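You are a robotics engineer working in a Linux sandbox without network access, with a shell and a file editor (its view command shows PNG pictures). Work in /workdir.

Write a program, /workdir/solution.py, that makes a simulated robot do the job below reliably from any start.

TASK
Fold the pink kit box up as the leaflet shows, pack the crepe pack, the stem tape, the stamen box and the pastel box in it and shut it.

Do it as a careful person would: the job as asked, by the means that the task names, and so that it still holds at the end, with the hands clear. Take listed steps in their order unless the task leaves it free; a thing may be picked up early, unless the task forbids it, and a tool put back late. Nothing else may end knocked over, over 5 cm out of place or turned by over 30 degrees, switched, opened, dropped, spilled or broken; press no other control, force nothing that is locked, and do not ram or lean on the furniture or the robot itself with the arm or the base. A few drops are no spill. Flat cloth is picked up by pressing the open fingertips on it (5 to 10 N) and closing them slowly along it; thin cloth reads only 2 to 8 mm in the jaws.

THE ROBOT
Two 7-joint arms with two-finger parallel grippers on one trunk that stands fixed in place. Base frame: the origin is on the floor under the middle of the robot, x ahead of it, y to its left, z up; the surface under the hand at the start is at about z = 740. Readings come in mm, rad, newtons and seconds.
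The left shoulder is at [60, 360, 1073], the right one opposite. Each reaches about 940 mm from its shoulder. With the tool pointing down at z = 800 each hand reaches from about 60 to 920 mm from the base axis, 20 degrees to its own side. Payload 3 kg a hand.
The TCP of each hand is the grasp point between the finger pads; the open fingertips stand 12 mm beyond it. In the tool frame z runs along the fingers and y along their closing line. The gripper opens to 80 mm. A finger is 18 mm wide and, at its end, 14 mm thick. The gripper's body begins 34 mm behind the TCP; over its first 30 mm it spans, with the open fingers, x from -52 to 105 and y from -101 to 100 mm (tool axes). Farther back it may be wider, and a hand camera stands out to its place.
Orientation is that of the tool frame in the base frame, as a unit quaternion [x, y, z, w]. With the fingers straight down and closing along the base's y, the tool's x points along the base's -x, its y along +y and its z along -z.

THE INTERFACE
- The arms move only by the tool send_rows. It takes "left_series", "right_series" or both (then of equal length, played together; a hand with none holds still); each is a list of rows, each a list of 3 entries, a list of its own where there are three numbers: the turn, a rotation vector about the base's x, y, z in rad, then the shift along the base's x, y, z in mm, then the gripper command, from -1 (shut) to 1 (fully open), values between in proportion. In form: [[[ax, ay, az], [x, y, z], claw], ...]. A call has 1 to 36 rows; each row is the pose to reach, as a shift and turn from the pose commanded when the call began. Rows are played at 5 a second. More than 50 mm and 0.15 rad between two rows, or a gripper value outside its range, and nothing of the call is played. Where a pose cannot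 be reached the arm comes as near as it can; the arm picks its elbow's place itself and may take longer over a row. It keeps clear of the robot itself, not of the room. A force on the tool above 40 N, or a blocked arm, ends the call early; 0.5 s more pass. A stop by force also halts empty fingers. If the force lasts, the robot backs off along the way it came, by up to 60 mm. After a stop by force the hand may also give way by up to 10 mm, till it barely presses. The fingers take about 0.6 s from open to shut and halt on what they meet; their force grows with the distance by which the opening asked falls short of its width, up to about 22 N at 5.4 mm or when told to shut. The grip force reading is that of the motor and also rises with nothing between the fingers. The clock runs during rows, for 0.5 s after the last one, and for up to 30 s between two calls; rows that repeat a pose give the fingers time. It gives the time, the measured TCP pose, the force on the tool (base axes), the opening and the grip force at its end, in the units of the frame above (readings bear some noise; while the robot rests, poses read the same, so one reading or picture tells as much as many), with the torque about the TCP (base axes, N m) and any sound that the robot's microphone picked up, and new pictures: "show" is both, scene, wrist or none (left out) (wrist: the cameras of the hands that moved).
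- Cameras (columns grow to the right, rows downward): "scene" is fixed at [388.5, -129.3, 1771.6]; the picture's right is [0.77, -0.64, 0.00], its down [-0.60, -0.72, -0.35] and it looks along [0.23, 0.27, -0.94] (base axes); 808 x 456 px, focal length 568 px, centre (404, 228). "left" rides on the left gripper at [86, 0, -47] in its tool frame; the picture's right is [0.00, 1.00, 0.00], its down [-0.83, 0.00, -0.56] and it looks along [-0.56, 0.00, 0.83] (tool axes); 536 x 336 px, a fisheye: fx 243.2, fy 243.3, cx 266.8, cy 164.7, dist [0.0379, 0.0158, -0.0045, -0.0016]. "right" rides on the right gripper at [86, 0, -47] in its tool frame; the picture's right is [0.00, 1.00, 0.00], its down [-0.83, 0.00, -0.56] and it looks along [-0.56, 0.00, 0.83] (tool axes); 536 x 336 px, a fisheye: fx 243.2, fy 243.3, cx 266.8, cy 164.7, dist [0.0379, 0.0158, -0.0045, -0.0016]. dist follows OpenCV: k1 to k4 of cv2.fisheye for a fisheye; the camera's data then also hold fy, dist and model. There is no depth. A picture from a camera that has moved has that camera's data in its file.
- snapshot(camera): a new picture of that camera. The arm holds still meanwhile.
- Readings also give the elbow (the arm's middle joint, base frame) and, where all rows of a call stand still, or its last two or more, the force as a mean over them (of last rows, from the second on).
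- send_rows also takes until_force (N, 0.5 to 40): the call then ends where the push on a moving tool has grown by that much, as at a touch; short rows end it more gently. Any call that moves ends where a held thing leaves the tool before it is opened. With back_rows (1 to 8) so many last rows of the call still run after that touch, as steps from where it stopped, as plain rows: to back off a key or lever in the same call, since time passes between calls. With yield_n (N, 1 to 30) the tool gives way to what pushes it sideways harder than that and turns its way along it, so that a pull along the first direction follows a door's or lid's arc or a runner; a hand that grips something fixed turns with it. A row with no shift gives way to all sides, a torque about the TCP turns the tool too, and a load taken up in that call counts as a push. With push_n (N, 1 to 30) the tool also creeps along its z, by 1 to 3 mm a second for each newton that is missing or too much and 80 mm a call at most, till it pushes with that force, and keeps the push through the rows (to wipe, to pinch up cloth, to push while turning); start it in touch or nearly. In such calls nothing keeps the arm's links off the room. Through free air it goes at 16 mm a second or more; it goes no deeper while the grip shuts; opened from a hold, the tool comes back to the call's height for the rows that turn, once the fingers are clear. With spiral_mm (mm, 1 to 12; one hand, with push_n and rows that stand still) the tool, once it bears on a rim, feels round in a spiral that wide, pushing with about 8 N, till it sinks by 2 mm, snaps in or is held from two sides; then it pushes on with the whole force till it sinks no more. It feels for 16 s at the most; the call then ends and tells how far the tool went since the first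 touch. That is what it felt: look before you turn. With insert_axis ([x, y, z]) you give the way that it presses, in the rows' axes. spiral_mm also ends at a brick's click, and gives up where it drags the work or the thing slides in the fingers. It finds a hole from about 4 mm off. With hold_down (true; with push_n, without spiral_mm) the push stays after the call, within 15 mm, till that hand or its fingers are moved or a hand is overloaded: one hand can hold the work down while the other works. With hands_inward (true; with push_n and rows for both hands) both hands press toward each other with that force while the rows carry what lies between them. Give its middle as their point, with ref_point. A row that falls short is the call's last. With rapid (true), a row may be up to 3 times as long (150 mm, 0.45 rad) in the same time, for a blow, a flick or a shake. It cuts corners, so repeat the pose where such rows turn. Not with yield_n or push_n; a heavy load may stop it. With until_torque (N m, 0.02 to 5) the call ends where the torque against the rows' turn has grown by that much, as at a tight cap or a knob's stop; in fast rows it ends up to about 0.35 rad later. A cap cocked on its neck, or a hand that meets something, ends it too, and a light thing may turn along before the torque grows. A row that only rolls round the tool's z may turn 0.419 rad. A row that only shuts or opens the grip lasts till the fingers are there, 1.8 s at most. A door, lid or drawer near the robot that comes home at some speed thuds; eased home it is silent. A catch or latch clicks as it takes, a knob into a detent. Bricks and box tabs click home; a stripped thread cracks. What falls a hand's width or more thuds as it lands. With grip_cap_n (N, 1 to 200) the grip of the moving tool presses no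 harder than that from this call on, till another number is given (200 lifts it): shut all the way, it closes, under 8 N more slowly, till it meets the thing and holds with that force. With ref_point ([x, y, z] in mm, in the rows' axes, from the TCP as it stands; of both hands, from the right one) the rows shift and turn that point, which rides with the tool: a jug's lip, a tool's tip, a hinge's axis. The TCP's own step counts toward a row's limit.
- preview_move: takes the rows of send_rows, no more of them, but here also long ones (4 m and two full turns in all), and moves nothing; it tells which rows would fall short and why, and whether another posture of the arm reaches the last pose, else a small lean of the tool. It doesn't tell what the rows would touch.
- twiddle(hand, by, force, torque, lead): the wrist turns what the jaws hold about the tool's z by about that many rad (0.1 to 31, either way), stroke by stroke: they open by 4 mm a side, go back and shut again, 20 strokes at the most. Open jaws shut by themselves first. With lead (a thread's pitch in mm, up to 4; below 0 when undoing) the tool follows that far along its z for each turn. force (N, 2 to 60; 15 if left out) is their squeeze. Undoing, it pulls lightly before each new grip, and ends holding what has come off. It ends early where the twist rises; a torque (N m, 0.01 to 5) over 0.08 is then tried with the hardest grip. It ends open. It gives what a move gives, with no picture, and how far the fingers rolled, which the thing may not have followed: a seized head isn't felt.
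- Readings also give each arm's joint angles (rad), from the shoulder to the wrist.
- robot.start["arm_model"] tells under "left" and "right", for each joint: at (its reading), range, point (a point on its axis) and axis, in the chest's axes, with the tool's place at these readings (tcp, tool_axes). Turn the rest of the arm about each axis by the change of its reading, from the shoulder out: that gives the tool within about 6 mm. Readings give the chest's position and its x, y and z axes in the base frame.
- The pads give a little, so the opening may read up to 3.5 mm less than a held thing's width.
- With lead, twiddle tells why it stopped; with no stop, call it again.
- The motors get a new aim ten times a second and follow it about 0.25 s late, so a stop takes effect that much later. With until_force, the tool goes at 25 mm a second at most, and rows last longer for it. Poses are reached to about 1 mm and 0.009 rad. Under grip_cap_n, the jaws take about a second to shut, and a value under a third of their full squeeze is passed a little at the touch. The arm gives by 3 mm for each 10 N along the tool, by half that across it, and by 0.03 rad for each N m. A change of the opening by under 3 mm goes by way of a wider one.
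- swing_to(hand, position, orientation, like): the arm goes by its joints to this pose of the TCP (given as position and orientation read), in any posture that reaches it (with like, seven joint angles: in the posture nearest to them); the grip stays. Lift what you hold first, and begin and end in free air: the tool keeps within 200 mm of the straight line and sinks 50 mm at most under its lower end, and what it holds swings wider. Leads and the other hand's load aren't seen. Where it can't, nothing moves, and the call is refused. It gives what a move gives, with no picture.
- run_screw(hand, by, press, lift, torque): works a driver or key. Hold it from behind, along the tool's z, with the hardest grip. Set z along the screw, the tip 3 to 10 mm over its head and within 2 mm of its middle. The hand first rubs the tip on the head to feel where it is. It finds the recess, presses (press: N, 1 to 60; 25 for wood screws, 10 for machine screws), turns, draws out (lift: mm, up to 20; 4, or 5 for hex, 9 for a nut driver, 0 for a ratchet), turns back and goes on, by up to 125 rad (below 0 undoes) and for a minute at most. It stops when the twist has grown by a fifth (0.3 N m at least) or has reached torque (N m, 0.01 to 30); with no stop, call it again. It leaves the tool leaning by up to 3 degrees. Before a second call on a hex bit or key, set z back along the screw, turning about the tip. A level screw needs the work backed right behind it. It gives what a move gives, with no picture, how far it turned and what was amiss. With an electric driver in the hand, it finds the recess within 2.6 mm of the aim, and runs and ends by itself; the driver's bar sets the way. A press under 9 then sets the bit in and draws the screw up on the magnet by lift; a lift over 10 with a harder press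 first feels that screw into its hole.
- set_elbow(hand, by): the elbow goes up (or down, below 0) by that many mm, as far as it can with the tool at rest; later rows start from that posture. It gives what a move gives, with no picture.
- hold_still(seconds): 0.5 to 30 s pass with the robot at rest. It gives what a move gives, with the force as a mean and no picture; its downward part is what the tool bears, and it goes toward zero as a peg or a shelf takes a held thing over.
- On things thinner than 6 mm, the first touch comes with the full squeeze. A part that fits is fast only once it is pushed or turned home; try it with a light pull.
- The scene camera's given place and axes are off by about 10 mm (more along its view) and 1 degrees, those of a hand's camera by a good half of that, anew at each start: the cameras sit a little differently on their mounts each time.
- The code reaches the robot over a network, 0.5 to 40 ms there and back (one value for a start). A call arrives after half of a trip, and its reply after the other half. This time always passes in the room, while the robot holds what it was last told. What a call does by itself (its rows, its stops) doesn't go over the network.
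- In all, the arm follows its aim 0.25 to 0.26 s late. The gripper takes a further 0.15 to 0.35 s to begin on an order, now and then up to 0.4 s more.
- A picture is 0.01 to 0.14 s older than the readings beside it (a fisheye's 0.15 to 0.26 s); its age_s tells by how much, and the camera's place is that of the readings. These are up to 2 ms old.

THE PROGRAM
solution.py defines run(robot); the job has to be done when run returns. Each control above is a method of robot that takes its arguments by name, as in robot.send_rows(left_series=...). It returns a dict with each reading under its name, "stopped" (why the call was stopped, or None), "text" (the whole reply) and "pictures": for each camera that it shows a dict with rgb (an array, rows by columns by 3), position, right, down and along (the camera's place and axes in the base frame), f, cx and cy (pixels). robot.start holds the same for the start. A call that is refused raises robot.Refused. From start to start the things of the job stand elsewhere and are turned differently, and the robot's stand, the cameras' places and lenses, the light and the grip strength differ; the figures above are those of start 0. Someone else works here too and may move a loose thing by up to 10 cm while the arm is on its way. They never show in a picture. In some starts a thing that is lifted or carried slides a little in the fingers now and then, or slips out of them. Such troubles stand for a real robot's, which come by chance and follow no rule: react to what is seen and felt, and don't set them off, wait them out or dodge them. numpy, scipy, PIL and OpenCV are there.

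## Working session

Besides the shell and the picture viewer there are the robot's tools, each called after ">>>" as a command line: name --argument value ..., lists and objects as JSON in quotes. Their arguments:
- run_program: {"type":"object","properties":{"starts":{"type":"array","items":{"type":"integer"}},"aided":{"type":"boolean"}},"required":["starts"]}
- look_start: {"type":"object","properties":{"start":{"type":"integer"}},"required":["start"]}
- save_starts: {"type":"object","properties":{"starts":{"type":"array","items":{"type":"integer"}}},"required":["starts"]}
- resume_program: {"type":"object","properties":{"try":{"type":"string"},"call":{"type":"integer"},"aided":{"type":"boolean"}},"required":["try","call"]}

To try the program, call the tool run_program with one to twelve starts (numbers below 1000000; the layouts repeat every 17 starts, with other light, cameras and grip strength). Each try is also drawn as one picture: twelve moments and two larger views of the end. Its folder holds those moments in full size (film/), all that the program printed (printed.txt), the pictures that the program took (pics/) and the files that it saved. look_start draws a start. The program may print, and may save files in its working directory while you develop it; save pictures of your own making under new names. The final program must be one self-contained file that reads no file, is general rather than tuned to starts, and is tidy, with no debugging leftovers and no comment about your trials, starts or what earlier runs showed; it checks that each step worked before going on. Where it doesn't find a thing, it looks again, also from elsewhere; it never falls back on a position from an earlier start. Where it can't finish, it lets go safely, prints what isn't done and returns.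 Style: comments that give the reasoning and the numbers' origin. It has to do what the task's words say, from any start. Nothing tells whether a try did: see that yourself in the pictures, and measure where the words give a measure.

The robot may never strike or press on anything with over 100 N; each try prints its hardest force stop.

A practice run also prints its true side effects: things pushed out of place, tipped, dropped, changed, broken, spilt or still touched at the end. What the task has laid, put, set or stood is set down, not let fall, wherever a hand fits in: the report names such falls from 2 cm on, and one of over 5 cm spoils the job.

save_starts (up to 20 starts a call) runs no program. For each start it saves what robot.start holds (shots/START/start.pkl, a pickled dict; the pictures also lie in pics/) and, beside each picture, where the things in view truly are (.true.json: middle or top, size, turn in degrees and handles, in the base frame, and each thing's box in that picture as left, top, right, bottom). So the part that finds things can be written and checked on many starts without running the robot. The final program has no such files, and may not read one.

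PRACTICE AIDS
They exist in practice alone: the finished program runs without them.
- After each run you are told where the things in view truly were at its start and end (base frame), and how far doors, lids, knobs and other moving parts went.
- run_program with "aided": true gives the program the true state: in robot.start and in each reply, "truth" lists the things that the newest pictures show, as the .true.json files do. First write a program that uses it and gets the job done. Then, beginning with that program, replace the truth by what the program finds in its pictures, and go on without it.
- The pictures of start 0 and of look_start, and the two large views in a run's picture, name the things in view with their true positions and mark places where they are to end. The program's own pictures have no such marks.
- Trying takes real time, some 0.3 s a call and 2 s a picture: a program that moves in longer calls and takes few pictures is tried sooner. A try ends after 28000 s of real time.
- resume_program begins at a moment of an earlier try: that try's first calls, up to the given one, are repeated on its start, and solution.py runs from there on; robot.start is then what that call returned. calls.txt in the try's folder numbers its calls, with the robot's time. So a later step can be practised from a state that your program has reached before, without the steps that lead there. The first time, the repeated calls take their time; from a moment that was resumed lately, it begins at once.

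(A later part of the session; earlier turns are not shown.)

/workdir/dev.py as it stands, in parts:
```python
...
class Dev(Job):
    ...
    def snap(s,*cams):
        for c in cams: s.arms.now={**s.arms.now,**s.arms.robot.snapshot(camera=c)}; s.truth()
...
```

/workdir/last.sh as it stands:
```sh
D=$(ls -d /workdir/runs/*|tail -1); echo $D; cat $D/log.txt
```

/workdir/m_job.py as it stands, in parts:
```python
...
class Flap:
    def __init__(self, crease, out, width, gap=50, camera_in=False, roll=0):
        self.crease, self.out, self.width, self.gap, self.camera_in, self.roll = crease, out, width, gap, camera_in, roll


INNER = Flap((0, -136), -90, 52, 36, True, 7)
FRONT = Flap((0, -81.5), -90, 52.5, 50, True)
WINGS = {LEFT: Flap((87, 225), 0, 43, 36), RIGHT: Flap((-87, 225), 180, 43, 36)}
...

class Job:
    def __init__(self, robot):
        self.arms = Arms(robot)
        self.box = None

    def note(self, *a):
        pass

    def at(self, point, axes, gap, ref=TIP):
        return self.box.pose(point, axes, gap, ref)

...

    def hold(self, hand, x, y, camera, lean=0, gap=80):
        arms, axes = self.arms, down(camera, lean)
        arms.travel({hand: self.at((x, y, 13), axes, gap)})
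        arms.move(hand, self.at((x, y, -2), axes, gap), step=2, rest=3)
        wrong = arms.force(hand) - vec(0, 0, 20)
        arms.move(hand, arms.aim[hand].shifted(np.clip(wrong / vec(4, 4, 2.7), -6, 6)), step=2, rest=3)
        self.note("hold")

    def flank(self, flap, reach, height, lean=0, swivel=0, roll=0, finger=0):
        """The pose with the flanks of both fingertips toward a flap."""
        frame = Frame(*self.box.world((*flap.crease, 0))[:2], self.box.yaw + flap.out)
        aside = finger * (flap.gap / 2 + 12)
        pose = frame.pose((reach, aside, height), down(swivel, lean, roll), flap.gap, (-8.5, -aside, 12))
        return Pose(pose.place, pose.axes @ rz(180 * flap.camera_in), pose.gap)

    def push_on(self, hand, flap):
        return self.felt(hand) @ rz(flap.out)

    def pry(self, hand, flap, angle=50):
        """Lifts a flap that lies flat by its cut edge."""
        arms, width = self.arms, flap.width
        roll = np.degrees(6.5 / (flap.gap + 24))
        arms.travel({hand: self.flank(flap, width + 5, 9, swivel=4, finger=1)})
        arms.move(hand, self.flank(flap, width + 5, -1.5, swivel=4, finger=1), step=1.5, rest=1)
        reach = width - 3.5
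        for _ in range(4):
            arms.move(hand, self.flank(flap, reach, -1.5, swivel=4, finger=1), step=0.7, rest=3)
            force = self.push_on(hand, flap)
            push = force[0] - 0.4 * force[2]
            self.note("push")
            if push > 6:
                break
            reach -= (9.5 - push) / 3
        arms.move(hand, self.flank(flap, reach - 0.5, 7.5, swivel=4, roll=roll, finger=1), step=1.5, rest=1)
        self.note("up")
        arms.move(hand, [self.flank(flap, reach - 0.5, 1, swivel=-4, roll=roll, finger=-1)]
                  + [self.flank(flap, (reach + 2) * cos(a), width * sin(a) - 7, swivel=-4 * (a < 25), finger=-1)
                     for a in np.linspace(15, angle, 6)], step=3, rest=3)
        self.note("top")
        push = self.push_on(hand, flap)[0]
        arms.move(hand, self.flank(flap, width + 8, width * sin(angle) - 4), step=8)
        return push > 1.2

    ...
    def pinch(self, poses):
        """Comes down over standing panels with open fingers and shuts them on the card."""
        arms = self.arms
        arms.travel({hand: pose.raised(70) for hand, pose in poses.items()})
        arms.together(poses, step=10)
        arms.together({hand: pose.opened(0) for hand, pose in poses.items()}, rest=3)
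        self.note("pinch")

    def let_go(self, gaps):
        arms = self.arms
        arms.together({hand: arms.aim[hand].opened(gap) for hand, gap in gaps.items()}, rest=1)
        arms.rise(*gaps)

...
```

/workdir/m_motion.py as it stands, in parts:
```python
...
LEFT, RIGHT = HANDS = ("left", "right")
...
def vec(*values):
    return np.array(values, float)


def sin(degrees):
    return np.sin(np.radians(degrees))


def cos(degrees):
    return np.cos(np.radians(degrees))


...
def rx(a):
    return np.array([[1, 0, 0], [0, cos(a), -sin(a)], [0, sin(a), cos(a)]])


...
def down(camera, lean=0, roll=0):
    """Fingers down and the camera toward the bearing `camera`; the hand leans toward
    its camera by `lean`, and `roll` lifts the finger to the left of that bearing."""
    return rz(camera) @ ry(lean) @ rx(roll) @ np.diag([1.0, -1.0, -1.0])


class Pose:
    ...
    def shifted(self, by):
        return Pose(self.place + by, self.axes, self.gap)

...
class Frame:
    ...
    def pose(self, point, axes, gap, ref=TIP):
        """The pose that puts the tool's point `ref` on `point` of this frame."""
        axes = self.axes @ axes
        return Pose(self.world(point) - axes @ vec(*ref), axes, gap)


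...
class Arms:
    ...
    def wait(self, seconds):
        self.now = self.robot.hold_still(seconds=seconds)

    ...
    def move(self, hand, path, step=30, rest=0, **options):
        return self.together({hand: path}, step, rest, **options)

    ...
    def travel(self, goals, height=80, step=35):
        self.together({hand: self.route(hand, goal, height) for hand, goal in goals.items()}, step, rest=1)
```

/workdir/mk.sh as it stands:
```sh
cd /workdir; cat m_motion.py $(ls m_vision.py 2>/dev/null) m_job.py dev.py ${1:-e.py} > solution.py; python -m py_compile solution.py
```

```bash
cd /workdir
cat >> m_job.py <<'EOF'

    def on_lid(self, angle, radius, lean=27):
        if angle <= 90:
            return self.flank(LID, (radius + 51) * cos(angle) + 1.5 * sin(angle), 1.5 + (radius + 51) * sin(angle) - 1.5 * cos(angle), lean)
        return self.flank(LID, radius * cos(angle) + 1.5 * sin(angle), 52.5 + radius * sin(angle) - 1.5 * cos(angle), lean)

    def shut_lid(self):
        arms = self.arms
        self.pinch({RIGHT: self.at((0, -78, 33), down(180, -5), 44)})
        reach = self.get_under(LEFT, LID)
        for a, lean, deep in ((5, 15, 7), (12, 27, 8), (22, 27, 14), (40, 27, 20), (60, 27, 20)):
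            arms.move(LEFT, self.flank(LID, 203 * cos(a) - deep * sin(lean) - 3 * (a < 10), 203 * sin(a) - deep * cos(lean), lean, finger=-1), step=7, rest=1)
            self.note("lift", a)
        arms.move(LEFT, [self.on_lid(a, 130) for a in (70, 80, 90, 100, 110)], step=8, rest=3)
        self.note("up")
        arms.wait(15)
        arms.move(LEFT, [self.on_lid(a, 130) for a in (100, 90, 80, 70, 62)], step=8, rest=3)
        self.note("back")
        self.let_go({RIGHT: 44})
        arms.travel({RIGHT: self.flank(STOP, 8, 30, 25)})
        arms.move(RIGHT, self.flank(STOP, 2, 30, 25), step=4)
        for a, r in ((75, 130), (90, 125), (105, 118), (120, 111), (135, 104), (150, 97)):
            arms.move(LEFT, self.on_lid(a, r), step=8, rest=2)
            self.note("push", a)
        arms.move(RIGHT, [self.flank(STOP, 6, 30, 25), self.flank(STOP, 6, 59, 25), self.flank(STOP, -11, 59, 25)], step=6, rest=2)
        self.note("funnel")
        self.snap("right")
        for a, r in ((160, 93), (166, 91), (171, 90)):
            arms.move(LEFT, self.on_lid(a, r), step=4, rest=2)
            self.note("push", a)
        self.snap("right")
        arms.move(RIGHT, self.flank(STOP, 50, 70, 25), step=8)
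        for a, r in ((176, 90), (180, 90), (182, 90)):
            arms.move(LEFT, self.on_lid(a, r), step=4, rest=2)
            self.note("push", a)
        for a, r in ((178, 90), (170, 90), (150, 90), (120, 90)):
            arms.move(LEFT, self.on_lid(a, r), step=4, rest=2)
            self.note("ease", a)
EOF
python - <<'EOF'
s=open('m_job.py').read()
s=s.replace('''

class Job:''','''LID = Flap((0, 81.5), 90, 206)
STOP = Flap((0, -81.5), -90, 0)


class Job:''')
s=s.replace('''    def pry(self, hand, flap, angle=50):
        """Lifts a flap that lies flat by its cut edge."""''','''    def get_under(self, hand, flap):
        """Lifts a flap that lies flat by its cut edge."""''')
s=s.replace('''        arms.move(hand, [self.flank(flap, reach - 0.5, 1, swivel=-4, roll=roll, finger=-1)]
                  + [self.flank(''','''        arms.move(hand, self.flank(flap, reach - 0.5, 1, swivel=-4, roll=roll, finger=-1), step=3)
        return reach

    def pry(self, hand, flap, angle=50):
        arms, width = self.arms, flap.width
        reach = self.get_under(hand, flap)
        arms.move(hand, [self.flank(''')
open('m_job.py','w').write(s)
EOF
cat > e.py <<'EOF'
@guarded
def run(robot):
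    j=Dev(robot); a=j.arms
    j.shut_lid(); j.snap('left','right','scene')
EOF
sh mk.sh
```

```text
(no output)
```

>>> resume_program --try "025_start2" --call 234 --aided true

```text
start 2: the program ran to its end; ended at 649 s after 7 calls; force stops 1, the hardest at 40 N; side effects: kit box front is still touched; kit box inner is still touched; kit box flap is still touched; picture: runs/026_start2/film.png
truly, at the start (base frame, mm): pink kit box middle [605.0, 191.0, 741.0], turned 32.0 degrees; crepe pack middle [509.0, -184.0, 748.0], turned 84.0 degrees; pink kit box inside top [605.0, 192.0, 743.0], turned 32.0 degrees; stem tape middle [750.0, -182.0, 748.0], turned 102.0 degrees; stamen box middle [574.0, -74.0, 748.0], turned 16.0 degrees; pastel box middle [734.0, -47.0, 748.0], turned 77.0 degrees; pink kit box left back ear middle [450.0, 218.0, 741.0], turned to 0.0 degrees (shut 90.0, open 0.0); pink kit box left side middle [506.0, 128.0, 741.0], turned to 0.0 degrees (shut 90.0, open 0.0); pink kit box back wall middle [548.0, 281.0, 741.0], turned to -0.0 degrees (shut 90.0, open 0.0); pink kit box left lid wing middle [402.0, 313.0, 741.0], turned to 0.0 degrees (shut 90.0, open 0.0); pink kit box lid middle [494.0, 368.0, 741.0], turned to 0.0 degrees (shut 90.0, open 0.0); pink kit box left front ear middle [564.0, 37.0, 741.0], turned to -0.0 degrees (shut 90.0, open 0.0); pink kit box front wall middle [663.0, 100.0, 741.0], turned to -0.0 degrees (shut 90.0, open 0.0); pink kit box right back ear middle [647.0, 344.0, 741.0], turned to 0.0 degrees (shut 90.0, open 0.0); pink kit box right side middle [704.0, 253.0, 741.0], turned to 0.0 degrees (shut 90.0, open 0.0); pink kit box wall top middle [678.0, 76.0, 741.0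], turned to -0.0 degrees (shut 90.0, open 0.0)
truly, at the end (base frame, mm): pink kit box middle [472.0, 168.0, 742.0], turned 10.0 degrees; crepe pack middle [509.0, -184.0, 748.0], turned 84.0 degrees; pink kit box inside top [471.0, 170.0, 743.0], turned 10.0 degrees; stem tape middle [750.0, -182.0, 748.0], turned 102.0 degrees; stamen box middle [574.0, -74.0, 748.0], turned 16.0 degrees; pastel box middle [734.0, -47.0, 748.0], turned 77.0 degrees; pink kit box wall top middle [485.0, 91.0, 793.0], turned to 85.1 degrees (shut 90.0, open 0.0); pink kit box lid flap middle [422.0, 447.0, 763.0], turned to 94.9 degrees (shut 90.0, open 0.0); pink kit box inner wall middle [485.0, 94.0, 768.0], turned to 95.3 degrees (shut 90.0, open 0.0); pink kit box front wall middle [486.0, 87.0, 767.0], turned to 89.6 degrees (shut 90.0, open 0.0); pink kit box right front ear middle [547.0, 102.0, 767.0], turned to 89.6 degrees (shut 90.0, open 0.0); pink kit box left front ear middle [424.0, 80.0, 768.0], turned to 89.6 degrees (shut 90.0, open 0.0); pink kit box lid middle [435.0, 374.0, 742.0], turned to 0.1 degrees (shut 90.0, open 0.0); pink kit box right side middle [562.0, 184.0, 767.0], turned to 89.7 degrees (shut 90.0, open 0.0); pink kit box left lid wing middle [350.0, 362.0, 761.0], turned to 91.8 degrees (shut 90.0, open 0.0); pink kit box right lid wing middle [519.0, 392.0, 761.0], turned to 93.2 degrees (shut 90.0, open 0.0)
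truly, parts that move: pink kit box left back ear turns from 90 (shut) to 0 (open) degrees: 0 at the start, 0 to 85.9 on the way, 85.8 at the end; pink kit box left side turns from 90 (shut) to 0 (open) degrees: 0 at the start, 0 to 88.9 on the way, 88.9 at the end; pink kit box back wall turns from 90 (shut) to 0 (open) degrees: -0 at the start, -0.1 to 0.1 on the way, -0 at the end; pink kit box left lid wing turns from 90 (shut) to 0 (open) degrees: 0 at the start, 0 to 153.6 on the way, 91.8 at the end; pink kit box lid turns from 90 (shut) to 0 (open) degrees: 0 at the start, 0 to 0.1 on the way, 0.1 at the end; pink kit box left front ear turns from 90 (shut) to 0 (open) degrees: -0 at the start, -0 to 89.6 on the way, 89.6 at the end; pink kit box front wall turns from 90 (shut) to 0 (open) degrees: -0 at the start, -0 to 89.6 on the way, 89.6 at the end; pink kit box right back ear turns from 90 (shut) to 0 (open) degrees: 0 at the start, 0 to 82.4 on the way, 82.3 at the end
```

```bash
cd /workdir; sh last.sh
```

```text
/workdir/runs/026_start2
pinch R [0.8,-78.1,34.0] F [-0.2,-0.0,-0.1] g10 471 169 742 10 0 | fw=90 iw=96 lbe=86 llw=92 ls=89 rbe=82 rfe=90 rlw=93 rs=90 wt=85
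push L [-1.4,297.4,0.3] F [-2.9,6.8,8.3] g50 471 168 742 10 0 | iw=95
TROUBLE L [-0.7,296.7,0.4] F [-0.0,1.6,-0.2] g50 472 168 742 10 0 |
['stopped in row 3 (left hand): the force on the tool passed its limit at 40 N '] [-1.1,0.5,0.6,2.6,-1.2,0.3,-0.7] [0.6,0.7,0.2,1.9,-0.1,0.7,0.7]
^^^^^^^^^^^^^^^^^^^^^^^^^^^
  File "solution.py", line 432, in t
    try: return tg(paths,*a,**k)
                ~~^^^^^^^^^^^^^^
  File "solution.py", line 160, in together
    raise Trouble(stopped or "a pose is out of the arm's reach")
<run_path>.Trouble: stopped in row 3 (left hand): the force on the tool passed its limit at 40 N (the readings are from after the stop); the commanded pose is now the measured one
```

```bash
cd /workdir; python - <<'EOF'
s=open('m_job.py').read()
a=s.index('    def get_under');b=s.index('    def pry(')
s=s[:a]+'''    def get_under(self, hand, flap):
        """Lifts a flap that lies flat by its cut edge."""
        arms, width = self.arms, flap.width
        roll = np.degrees(6.5 / (flap.gap + 24))
        arms.travel({hand: self.flank(flap, width + 5, 9, swivel=4, finger=1)})
        low = 3.0 if flap.folded else -1.5
        arms.move(hand, self.flank(flap, width + 5, low, swivel=4, finger=1), step=1.5, rest=3)
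        self.note("down")
        if not flap.folded:
            low += np.clip((arms.force(hand)[2] - 3) / 2.3, -1.5, 3)
        reach = width - 3.5
        for _ in range(4):
            arms.move(hand, self.flank(flap, reach, low, swivel=4, finger=1), step=0.7, rest=3)
            force = self.push_on(hand, flap)
            push = force[0] - 0.4 * force[2]
            self.note("push")
            if push > 6:
                break
            reach -= (9.5 - push) / 3
        low = 3.0 if flap.folded else 1.0
        arms.move(hand, self.flank(flap, reach - 0.5, low + 6.5, swivel=4, roll=roll, finger=1), step=1.5, rest=1)
        self.note("up")
        arms.move(hand, self.flank(flap, reach - 0.5, low, swivel=-4, roll=roll, finger=-1), step=3)
        return reach

'''+s[b:]
s=s.replace("camera_in=False, roll=0):","camera_in=False, roll=0, folded=False):\n        self.folded = folded").replace("90, 206)","90, 206, folded=True)").replace("52.5, 50, True)","52.5, 50, True, folded=True)")
open('m_job.py','w').write(s)
EOF
sh mk.sh
```

```text
(no output)
```

>>> resume_program --try "025_start2" --call 234 --aided true

```text
start 2: the program ran to its end; ended at 696 s after 21 calls; force stops 1, the hardest at 42 N; side effects: kit box roll is still touched; kit box flap is still touched; picture: runs/027_start2/film.png
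truly, at the start (base frame, mm): pink kit box middle [605.0, 191.0, 741.0], turned 32.0 degrees; crepe pack middle [509.0, -184.0, 748.0], turned 84.0 degrees; pink kit box inside top [605.0, 192.0, 743.0], turned 32.0 degrees; stem tape middle [750.0, -182.0, 748.0], turned 102.0 degrees; stamen box middle [574.0, -74.0, 748.0], turned 16.0 degrees; pastel box middle [734.0, -47.0, 748.0], turned 77.0 degrees; pink kit box left back ear middle [450.0, 218.0, 741.0], turned to 0.0 degrees (shut 90.0, open 0.0); pink kit box left side middle [506.0, 128.0, 741.0], turned to 0.0 degrees (shut 90.0, open 0.0); pink kit box back wall middle [548.0, 281.0, 741.0], turned to -0.0 degrees (shut 90.0, open 0.0); pink kit box left lid wing middle [402.0, 313.0, 741.0], turned to 0.0 degrees (shut 90.0, open 0.0); pink kit box lid middle [494.0, 368.0, 741.0], turned to 0.0 degrees (shut 90.0, open 0.0); pink kit box left front ear middle [564.0, 37.0, 741.0], turned to -0.0 degrees (shut 90.0, open 0.0); pink kit box front wall middle [663.0, 100.0, 741.0], turned to -0.0 degrees (shut 90.0, open 0.0); pink kit box right back ear middle [647.0, 344.0, 741.0], turned to 0.0 degrees (shut 90.0, open 0.0); pink kit box right side middle [704.0, 253.0, 741.0], turned to 0.0 degrees (shut 90.0, open 0.0); pink kit box wall top middle [678.0, 76.0, 741.0], turned to -0.0 degrees (shut 90.0, open 0.0)
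truly, at the end (base frame, mm): pink kit box middle [474.0, 156.0, 741.0], turned 10.0 degrees; crepe pack middle [509.0, -184.0, 748.0], turned 84.0 degrees; pink kit box inside top [474.0, 158.0, 743.0], turned 10.0 degrees; stem tape middle [750.0, -182.0, 748.0], turned 102.0 degrees; pastel box middle [734.0, -47.0, 748.0], turned 77.0 degrees; pink kit box wall top middle [488.0, 79.0, 793.0], turned to 89.9 degrees (shut 90.0, open 0.0); pink kit box lid flap middle [438.0, 359.0, 884.0], turned to 95.9 degrees (shut 90.0, open 0.0); pink kit box front wall middle [489.0, 76.0, 767.0], turned to 89.6 degrees (shut 90.0, open 0.0); pink kit box inner wall middle [487.0, 83.0, 767.0], turned to 89.3 degrees (shut 90.0, open 0.0); pink kit box lid middle [443.0, 332.0, 813.0], turned to 40.9 degrees (shut 90.0, open 0.0); pink kit box left lid wing middle [360.0, 303.0, 827.0], turned to 91.8 degrees (shut 90.0, open 0.0); pink kit box right lid wing middle [530.0, 333.0, 827.0], turned to 92.8 degrees (shut 90.0, open 0.0); pink kit box right side middle [565.0, 172.0, 767.0], turned to 89.2 degrees (shut 90.0, open 0.0); pink kit box left side middle [384.0, 140.0, 767.0], turned to 89.2 degrees (shut 90.0, open 0.0); pink kit box left back ear middle [398.0, 224.0, 767.0], turned to 86.5 degrees (shut 90.0, open 0.0); pink kit box back wall middle [455.0, 261.0, 747.0], turned to 11.7 degrees (shut 90.0, open 0.0)
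truly, parts that move: pink kit box left back ear turns from 90 (shut) to 0 (open) degrees: 0 at the start, 0 to 88.1 on the way, 86.5 at the end; pink kit box left side turns from 90 (shut) to 0 (open) degrees: 0 at the start, 0 to 89.2 on the way, 89.2 at the end; pink kit box back wall turns from 90 (shut) to 0 (open) degrees: -0 at the start, -0.1 to 35.8 on the way, 11.7 at the end; pink kit box left lid wing turns from 90 (shut) to 0 (open) degrees: 0 at the start, 0 to 91.8 on the way, 91.8 at the end; pink kit box lid turns from 90 (shut) to 0 (open) degrees: 0 at the start, 0 to 77.5 on the way, 40.9 at the end; pink kit box left front ear turns from 90 (shut) to 0 (open) degrees: -0 at the start, -0 to -0 on the way, -0 at the end; pink kit box front wall turns from 90 (shut) to 0 (open) degrees: -0 at the start, -0 to 89.6 on the way, 89.6 at the end; pink kit box right back ear turns from 90 (shut) to 0 (open) degrees: 0 at the start, 0 to 87.8 on the way, 83 at the end
```

```bash
cd /workdir; sh last.sh
```

```text
/workdir/runs/027_start2
pinch R [0.4,-78.8,33.4] F [0.0,0.0,0.2] g10 471 169 742 10 0 | iw=96 lbe=86 llw=92 ls=89 lf=93 rbe=82 rlw=93 rs=90
down L [-0.1,304.1,3.5] F [-0.0,0.0,-0.1] g50 471 169 742 10 0 |
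push L [-0.6,296.3,2.9] F [-0.4,3.9,0.0] g50 472 168 742 10 0 | lf=94
push L [-0.9,295.6,3.0] F [-0.5,4.9,-0.1] g50 472 167 742 10 0 | lf=95
push L [-0.6,294.5,3.2] F [-0.8,7.0,-0.0] g50 472 166 742 10 0 |
up L [-1.5,293.4,6.8] F [-0.6,7.4,0.1] g50 472 165 742 10 0 | iw=95 l=2
lift 5 L [0.0,289.5,8.4] F [-0.6,7.1,0.2] g50 472 165 742 10 0 | bw=2 l=3 lf=100
lift 12 L [0.2,285.8,32.1] F [0.4,4.1,0.8] g50 472 167 742 10 0 | bw=6 l=7 lf=94
lift 22 L [-0.9,273.6,59.5] F [0.2,2.9,-0.3] g50 472 167 742 10 0 | bw=11 l=13 lf=93
lift 40 L [-0.5,235.7,108.4] F [-0.5,0.5,-0.7] g50 471 169 742 10 0 | bw=15 iw=94 l=32
lift 60 L [-0.1,181.3,154.3] F [0.3,1.0,-0.3] g50 471 170 745 10 2 | bw=22 iw=93 l=47
up L [3.2,54.0,176.5] F [-1.3,29.9,13.8] g50 476 162 746 10 3 | bw=36 lbe=87 l=77 lf=83 rbe=86 rs=89
back L [0.0,175.9,157.6] F [0.1,1.0,1.4] g50 471 169 742 10 0 | bw=8 iw=92 l=63 lf=91 rbe=83
TROUBLE R [2.2,-95.7,53.2] F [0.0,-1.0,5.0] g51 474 156 741 10 0 | bw=12 iw=89 lbe=86 l=41 lf=96
['stopped in row 16 (right hand): the force on the tool passed its limit at 42 N '] [-2.0,0.7,1.7,2.8,-0.5,0.6,-1.2] [-0.1,0.8,0.8,2.1,-0.4,0.3,-0.9]
^^^^^^^^^^^^^^^^^^^^^^^^^
  File "solution.py", line 438, in t
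    try: return tg(paths,*a,**k)
                ~~^^^^^^^^^^^^^^
  File "solution.py", line 160, in together
    raise Trouble(stopped or "a pose is out of the arm's reach")
<run_path>.Trouble: stopped in row 16 (right hand): the force on the tool passed its limit at 42 N (the readings are from after the stop); the commanded pose is now the measured one
```

```bash
cd /workdir; python - <<'EOF'
s=open('m_job.py').read()
s=s[:s.index('    def shut_lid')]+'''    def shut_lid(self):
        arms = self.arms
        self.hold(RIGHT, self.at((0, -79, 54), down(-90, 40), 80, (8.5, 0, 12)))
        reach = self.get_under(LEFT, LID)
        for a, lean, deep in ((5, 15, 7), (12, 27, 8), (22, 27, 14), (40, 27, 20), (60, 27, 20)):
            arms.move(LEFT, self.flank(LID, 203 * cos(a) - deep * sin(lean) - 3 * (a < 10), 203 * sin(a) - deep * cos(lean), lean, finger=-1), step=7, rest=1)
        self.note("lift", a)
        for y, z in ((58, 125), (24, 100), (2, 95)):
            arms.move(LEFT, self.flank(LID, y, z, 35), step=7, rest=3)
            self.note("slide")
        for a, r in ((110, 55), (130, 70), (150, 85)):
            arms.move(LEFT, self.on_lid(a, r), step=8, rest=3)
            self.note("push", a)
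        arms.move(RIGHT, [self.flank(STOP, -8, 74, 40), self.flank(STOP, 10, 74, 40)], step=4, rest=2)
        arms.move(LEFT, self.on_lid(160, 88), step=4, rest=3)
        self.note("ready")
        self.snap("right")
        arms.move(RIGHT, self.flank(STOP, -14, 74, 40), step=4, rest=3)
        self.note("tuck")
        arms.move(LEFT, self.on_lid(168, 90), step=2, rest=3)
        self.note("in")
        self.snap("right")
        arms.move(RIGHT, self.flank(STOP, 50, 80, 40), step=8)
        for a, r in ((176, 90), (180, 90), (183, 90)):
            arms.move(LEFT, self.on_lid(a, r), step=4, rest=3)
            self.note("push", a)
        for a, r in ((178, 90), (170, 90), (150, 90), (120, 90)):
            arms.move(LEFT, self.on_lid(a, r), step=4, rest=3)
            self.note("ease", a)
'''
a=s.index('    def hold(');b=s.index('    def flank(')
s=s[:a]+'''    def hold(self, hand, pose):
        arms = self.arms
        arms.travel({hand: pose.shifted((0, 0, 10))})
        arms.move(hand, pose.shifted((0, 0, -5)), step=2, rest=3)
        wrong = arms.force(hand) - vec(0, 0, 22)
        arms.move(hand, arms.aim[hand].shifted(np.clip(wrong / vec(4, 4, 2.7), -6, 6)), step=2, rest=3)
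        self.note("hold")

'''+s[b:]
open('m_job.py','w').write(s)
EOF
sed -i "s/a=j.arms/a=j.arms; j.quiet=('down',)/" e.py; sh mk.sh
```

```text
(no output)
```

>>> resume_program --try "025_start2" --call 234 --aided true

```text
start 2: the program ran to its end; ended at 690 s after 28 calls; force stops 1, the hardest at 41 N; side effects: kit box lid is still touched; picture: runs/028_start2/film.png
truly, at the start (base frame, mm): pink kit box middle [605.0, 191.0, 741.0], turned 32.0 degrees; crepe pack middle [509.0, -184.0, 748.0], turned 84.0 degrees; pink kit box inside top [605.0, 192.0, 743.0], turned 32.0 degrees; stem tape middle [750.0, -182.0, 748.0], turned 102.0 degrees; stamen box middle [574.0, -74.0, 748.0], turned 16.0 degrees; pastel box middle [734.0, -47.0, 748.0], turned 77.0 degrees; pink kit box left back ear middle [450.0, 218.0, 741.0], turned to 0.0 degrees (shut 90.0, open 0.0); pink kit box left side middle [506.0, 128.0, 741.0], turned to 0.0 degrees (shut 90.0, open 0.0); pink kit box back wall middle [548.0, 281.0, 741.0], turned to -0.0 degrees (shut 90.0, open 0.0); pink kit box left lid wing middle [402.0, 313.0, 741.0], turned to 0.0 degrees (shut 90.0, open 0.0); pink kit box lid middle [494.0, 368.0, 741.0], turned to 0.0 degrees (shut 90.0, open 0.0); pink kit box left front ear middle [564.0, 37.0, 741.0], turned to -0.0 degrees (shut 90.0, open 0.0); pink kit box front wall middle [663.0, 100.0, 741.0], turned to -0.0 degrees (shut 90.0, open 0.0); pink kit box right back ear middle [647.0, 344.0, 741.0], turned to 0.0 degrees (shut 90.0, open 0.0); pink kit box right side middle [704.0, 253.0, 741.0], turned to 0.0 degrees (shut 90.0, open 0.0); pink kit box wall top middle [678.0, 76.0, 741.0], turned to -0.0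 degrees (shut 90.0, open 0.0)
truly, at the end (base frame, mm): pink kit box middle [477.0, 163.0, 741.0], turned 11.0 degrees; pink kit box inside top [477.0, 165.0, 743.0], turned 11.0 degrees; stem tape middle [750.0, -182.0, 748.0], turned 102.0 degrees; stamen box middle [574.0, -74.0, 748.0], turned 16.0 degrees; pastel box middle [734.0, -47.0, 748.0], turned 77.0 degrees; pink kit box lid flap middle [482.0, 137.0, 799.0], turned to 93.2 degrees (shut 90.0, open 0.0); pink kit box lid middle [467.0, 214.0, 795.0], turned to 127.2 degrees (shut 90.0, open 0.0); pink kit box wall top middle [492.0, 86.0, 792.0], turned to 92.9 degrees (shut 90.0, open 0.0); pink kit box front wall middle [492.0, 83.0, 767.0], turned to 89.4 degrees (shut 90.0, open 0.0); pink kit box inner wall middle [491.0, 90.0, 767.0], turned to 86.3 degrees (shut 90.0, open 0.0); pink kit box left lid wing middle [391.0, 190.0, 779.0], turned to 113.3 degrees (shut 90.0, open 0.0); pink kit box right lid wing middle [547.0, 220.0, 779.0], turned to 113.4 degrees (shut 90.0, open 0.0); pink kit box left side middle [387.0, 146.0, 767.0], turned to 89.4 degrees (shut 90.0, open 0.0); pink kit box left back ear middle [381.0, 196.0, 767.0], turned to 172.0 degrees (shut 90.0, open 0.0); pink kit box right side middle [567.0, 180.0, 767.0], turned to 89.4 degrees (shut 90.0, open 0.0); pink kit box back wall middle [458.0, 264.0, 756.0], turned to 33.7 degrees (shut 90.0, open 0.0)
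truly, parts that move: pink kit box left back ear turns from 90 (shut) to 0 (open) degrees: 0 at the start, 0 to 172 on the way, 172 at the end; pink kit box left side turns from 90 (shut) to 0 (open) degrees: 0 at the start, 0 to 89.8 on the way, 89.4 at the end; pink kit box back wall turns from 90 (shut) to 0 (open) degrees: -0 at the start, -0.1 to 33.7 on the way, 33.7 at the end; pink kit box left lid wing turns from 90 (shut) to 0 (open) degrees: 0 at the start, 0 to 113.3 on the way, 113.3 at the end; pink kit box lid turns from 90 (shut) to 0 (open) degrees: 0 at the start, 0 to 127.4 on the way, 127.2 at the end; pink kit box left front ear turns from 90 (shut) to 0 (open) degrees: -0 at the start, -0 to -0 on the way, -0 at the end; pink kit box front wall turns from 90 (shut) to 0 (open) degrees: -0 at the start, -0 to 89.5 on the way, 89.4 at the end; pink kit box right back ear turns from 90 (shut) to 0 (open) degrees: 0 at the start, 0 to 172 on the way, 172 at the end
```

```bash
cd /workdir; sh last.sh
```

```text
/workdir/runs/028_start2
hold R [0.1,-72.9,59.7] F [-1.3,-0.1,19.6] g79 471 169 742 10 0 | iw=89 lbe=86 llw=92 ls=89 lf=93 rbe=82 rlw=93 rs=90
push L [-1.1,297.5,3.4] F [-0.8,4.4,-0.0] g50 471 169 742 10 0 | iw=87 lf=94
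push L [-1.0,296.9,3.2] F [-0.5,7.7,-0.0] g50 471 169 742 10 0 | lf=95
up L [-1.5,295.3,5.6] F [0.1,8.7,-0.5] g50 471 167 741 10 0 | iw=85 ls=90 l=2
lift 60 L [-1.1,181.9,155.0] F [0.2,1.5,-0.3] g50 472 166 742 10 1 | bw=20 l=51 lf=93
slide L [-0.8,147.4,120.1] F [0.4,0.9,-0.0] g50 472 166 742 10 0 | bw=19 l=64
slide L [0.1,113.1,95.7] F [-0.8,2.5,2.4] g50 472 166 741 10 0 | bw=15 lbe=87 l=90 rbe=86
slide L [0.5,90.5,90.8] F [1.1,2.7,1.2] g49 472 165 741 10 0 | bw=19 lbe=140 llw=105 l=101 rbe=138 rlw=107
push 110 L [-0.9,71.8,100.8] F [0.1,2.1,0.3] g50 472 165 742 10 0 | bw=26 lbe=151 llw=106 l=102 rbe=148
push 130 L [-0.3,46.7,103.4] F [-0.1,1.3,0.3] g50 472 165 741 10 0 | bw=29 lbe=162 llw=104 l=108 rbe=160 rlw=106
push 150 L [-0.7,16.1,92.8] F [0.0,0.8,0.3] g50 472 165 741 10 0 | bw=27 lbe=169 llw=103 l=122 rbe=168 rlw=105
ready L [-0.3,6.4,81.9] F [-1.5,0.4,4.4] g50 476 164 741 11 0 | bw=28 iw=84 lbe=172 llw=104 l=126 rbe=172 rlw=104
tuck R [0.6,-74.6,69.5] F [-0.2,-0.0,-0.1] g49 476 164 741 11 0 | bw=29 fw=90 wt=95
in L [0.0,0.2,74.9] F [-1.3,-1.1,19.3] g50 476 164 741 11 0 | fw=89 llw=111 l=127 rlw=111
TROUBLE L [1.6,-0.6,73.7] F [1.6,-1.7,3.8] g49 477 163 741 11 0 | bw=34 iw=86 llw=113 ls=89 rlw=113 rs=89 wt=93
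['stopped in row 4 (left hand): the force on the tool passed its limit at 41 N '] [-0.9,0.6,1.0,2.7,-0.4,0.0,-0.9] [-0.5,1.0,1.0,2.3,-0.4,0.2,-1.1]
^^^^^^^^^^^^^^^^^^^^^^^^^^^
  File "solution.py", line 435, in t
    try: return tg(paths,*a,**k)
                ~~^^^^^^^^^^^^^^
  File "solution.py", line 160, in together
    raise Trouble(stopped or "a pose is out of the arm's reach")
<run_path>.Trouble: stopped in row 4 (left hand): the force on the tool passed its limit at 41 N (the readings are from after the stop); the commanded pose is now the measured one
```

```bash
cd /workdir; python - <<'EOF'
s=open('m_job.py').read()
a=s.index('        reach = self.get_under(LEFT, LID)');b=s.index('        arms.move(RIGHT, [self.flank(STOP, -8')
s=s[:a]+'''
        def swing(a, gap=0):
            return self.at(vec(0, 81.5, 1.5) + rx(a) @ vec(86, 150 + 2 * (a > 0), 27), rx(a) @ down(90, 22), gap)
        self.pinch({LEFT: swing(0, 40)})
        for a in (20, 45, 70):
            arms.move(LEFT, [swing(a - 12), swing(a)], step=8, rest=3)
            self.note("swing", a)
        arms.wait(10)
        arms.move(LEFT, [swing(55), swing(40)], step=8, rest=3)
        arms.move(LEFT, swing(40, 40), rest=1)
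        arms.move(LEFT, swing(40, 40).shifted(-35 * swing(40).axes[:, 2]))
        self.note("rest")
        arms.travel({LEFT: self.flank(LID, 195, 85, 27)}, height=205)
        for a in (40, 55, 65):
            arms.move(LEFT, self.flank(LID, 204 * cos(a) - 20 * sin(27), 204 * sin(a) - 20 * cos(27), 27), step=7, rest=3)
            self.note("lift", a)
        for a, r in ((78, 125), (90, 120), (105, 112), (120, 104), (135, 97), (150, 90)):
            arms.move(LEFT, self.on_lid(a, r), step=8, rest=3)
            self.note("push", a)
'''+s[b:]
open('m_job.py','w').write(s)
EOF
sh mk.sh
```

```text
(no output)
```

>>> resume_program --try "025_start2" --call 234 --aided true

```text
start 2: the program ran to its end; ended at 676 s after 15 calls; force stops 1, the hardest at 40 N; side effects: kit box flap is still touched; picture: runs/029_start2/film.png
truly, at the start (base frame, mm): pink kit box middle [605.0, 191.0, 741.0], turned 32.0 degrees; crepe pack middle [509.0, -184.0, 748.0], turned 84.0 degrees; pink kit box inside top [605.0, 192.0, 743.0], turned 32.0 degrees; stem tape middle [750.0, -182.0, 748.0], turned 102.0 degrees; stamen box middle [574.0, -74.0, 748.0], turned 16.0 degrees; pastel box middle [734.0, -47.0, 748.0], turned 77.0 degrees; pink kit box left back ear middle [450.0, 218.0, 741.0], turned to 0.0 degrees (shut 90.0, open 0.0); pink kit box left side middle [506.0, 128.0, 741.0], turned to 0.0 degrees (shut 90.0, open 0.0); pink kit box back wall middle [548.0, 281.0, 741.0], turned to -0.0 degrees (shut 90.0, open 0.0); pink kit box left lid wing middle [402.0, 313.0, 741.0], turned to 0.0 degrees (shut 90.0, open 0.0); pink kit box lid middle [494.0, 368.0, 741.0], turned to 0.0 degrees (shut 90.0, open 0.0); pink kit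 box left front ear middle [564.0, 37.0, 741.0], turned to -0.0 degrees (shut 90.0, open 0.0); pink kit box front wall middle [663.0, 100.0, 741.0], turned to -0.0 degrees (shut 90.0, open 0.0); pink kit box right back ear middle [647.0, 344.0, 741.0], turned to 0.0 degrees (shut 90.0, open 0.0); pink kit box right side middle [704.0, 253.0, 741.0], turned to 0.0 degrees (shut 90.0, open 0.0); pink kit box wall top middle [678.0, 76.0, 741.0], turned to -0.0 degrees (shut 90.0, open 0.0)
truly, at the end (base frame, mm): pink kit box middle [473.0, 163.0, 742.0], turned 10.0 degrees; pink kit box inside top [472.0, 165.0, 743.0], turned 10.0 degrees; stem tape middle [750.0, -182.0, 748.0], turned 102.0 degrees; pastel box middle [734.0, -47.0, 748.0], turned 77.0 degrees; pink kit box wall top middle [487.0, 86.0, 792.0], turned to 92.7 degrees (shut 90.0, open 0.0); pink kit box lid flap middle [426.0, 416.0, 844.0], turned to 96.1 degrees (shut 90.0, open 0.0); pink kit box inner wall middle [486.0, 90.0, 767.0], turned to 86.5 degrees (shut 90.0, open 0.0); pink kit box front wall middle [487.0, 83.0, 767.0], turned to 89.4 degrees (shut 90.0, open 0.0); pink kit box lid middle [437.0, 358.0, 794.0], turned to -0.9 degrees (shut 90.0, open 0.0); pink kit box right lid wing middle [524.0, 369.0, 814.0], turned to 90.0 degrees (shut 90.0, open 0.0); pink kit box left lid wing middle [353.0, 338.0, 814.0], turned to 91.8 degrees (shut 90.0, open 0.0); pink kit box left side middle [382.0, 147.0, 767.0], turned to 89.6 degrees (shut 90.0, open 0.0); pink kit box right side middle [563.0, 180.0, 767.0], turned to 89.5 degrees (shut 90.0, open 0.0); pink kit box left back ear middle [396.0, 231.0, 767.0], turned to 86.7 degrees (shut 90.0, open 0.0); pink kit box right back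 ear middle [520.0, 255.0, 767.0], turned to 83.2 degrees (shut 90.0, open 0.0); pink kit box back wall middle [454.0, 267.0, 752.0], turned to 25.0 degrees (shut 90.0, open 0.0)
truly, parts that move: pink kit box left back ear turns from 90 (shut) to 0 (open) degrees: 0 at the start, 0 to 87.7 on the way, 86.7 at the end; pink kit box left side turns from 90 (shut) to 0 (open) degrees: 0 at the start, 0 to 89.6 on the way, 89.6 at the end; pink kit box back wall turns from 90 (shut) to 0 (open) degrees: -0 at the start, -0.2 to 63.4 on the way, 25 at the end; pink kit box left lid wing turns from 90 (shut) to 0 (open) degrees: 0 at the start, 0 to 91.8 on the way, 91.8 at the end; pink kit box lid turns from 90 (shut) to 0 (open) degrees: 0 at the start, -0.9 to 10.9 on the way, -0.9 at the end; pink kit box left front ear turns from 90 (shut) to 0 (open) degrees: -0 at the start, -0 to -0 on the way, -0 at the end; pink kit box front wall turns from 90 (shut) to 0 (open) degrees: -0 at the start, -0 to 89.4 on the way, 89.4 at the end; pink kit box right back ear turns from 90 (shut) to 0 (open) degrees: 0 at the start, 0 to 87.7 on the way, 83.2 at the end
```

```bash
cd /workdir; sh last.sh
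```

```text
/workdir/runs/029_start2
hold R [0.5,-73.1,59.9] F [-1.3,-1.0,19.8] g79 471 169 741 10 0 | iw=90 lbe=86 llw=92 ls=89 lf=93 rbe=82 rlw=93 rs=90
pinch L [85.9,231.7,29.5] F [-0.4,0.1,0.3] g3 471 169 742 10 0 | iw=89 rlw=90
swing 20 L [85.2,216.2,79.2] F [0.3,0.3,-0.4] g3 471 169 745 10 3 | bw=9 iw=88 l=8
swing 45 L [84.9,171.1,128.6] F [2.1,2.8,0.3] g3 471 169 745 10 2 | bw=33 l=11 rbe=84 rlw=91 rs=89
swing 70 L [85.3,108.4,154.0] F [2.1,1.8,0.2] g3 471 169 744 10 2 | bw=63 lbe=88 l=8 rbe=88
rest L [85.5,171.6,153.5] F [0.5,0.2,1.1] g40 471 169 742 10 0 | bw=25 iw=87 lbe=87 rbe=83 rlw=90 l=0
TROUBLE L [0.1,259.9,102.3] F [-0.7,-0.1,0.8] g50 473 164 742 10 0 | iw=86 ls=90 lf=96 rs=90
['stopped in row 7 (right hand): the force on the tool passed its limit at 40 N '] [-0.7,0.0,0.4,2.7,0.8,0.6,-2.4] [-0.3,1.0,0.9,2.1,-0.4,0.1,-1.1]
^^^^^^^^^^^^^^^^^^^^^^^^^^
  File "solution.py", line 444, in t
    try: return tg(paths,*a,**k)
                ~~^^^^^^^^^^^^^^
  File "solution.py", line 160, in together
    raise Trouble(stopped or "a pose is out of the arm's reach")
<run_path>.Trouble: stopped in row 7 (right hand): the force on the tool passed its limit at 40 N (the readings are from after the stop); the commanded pose is now the measured one
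```

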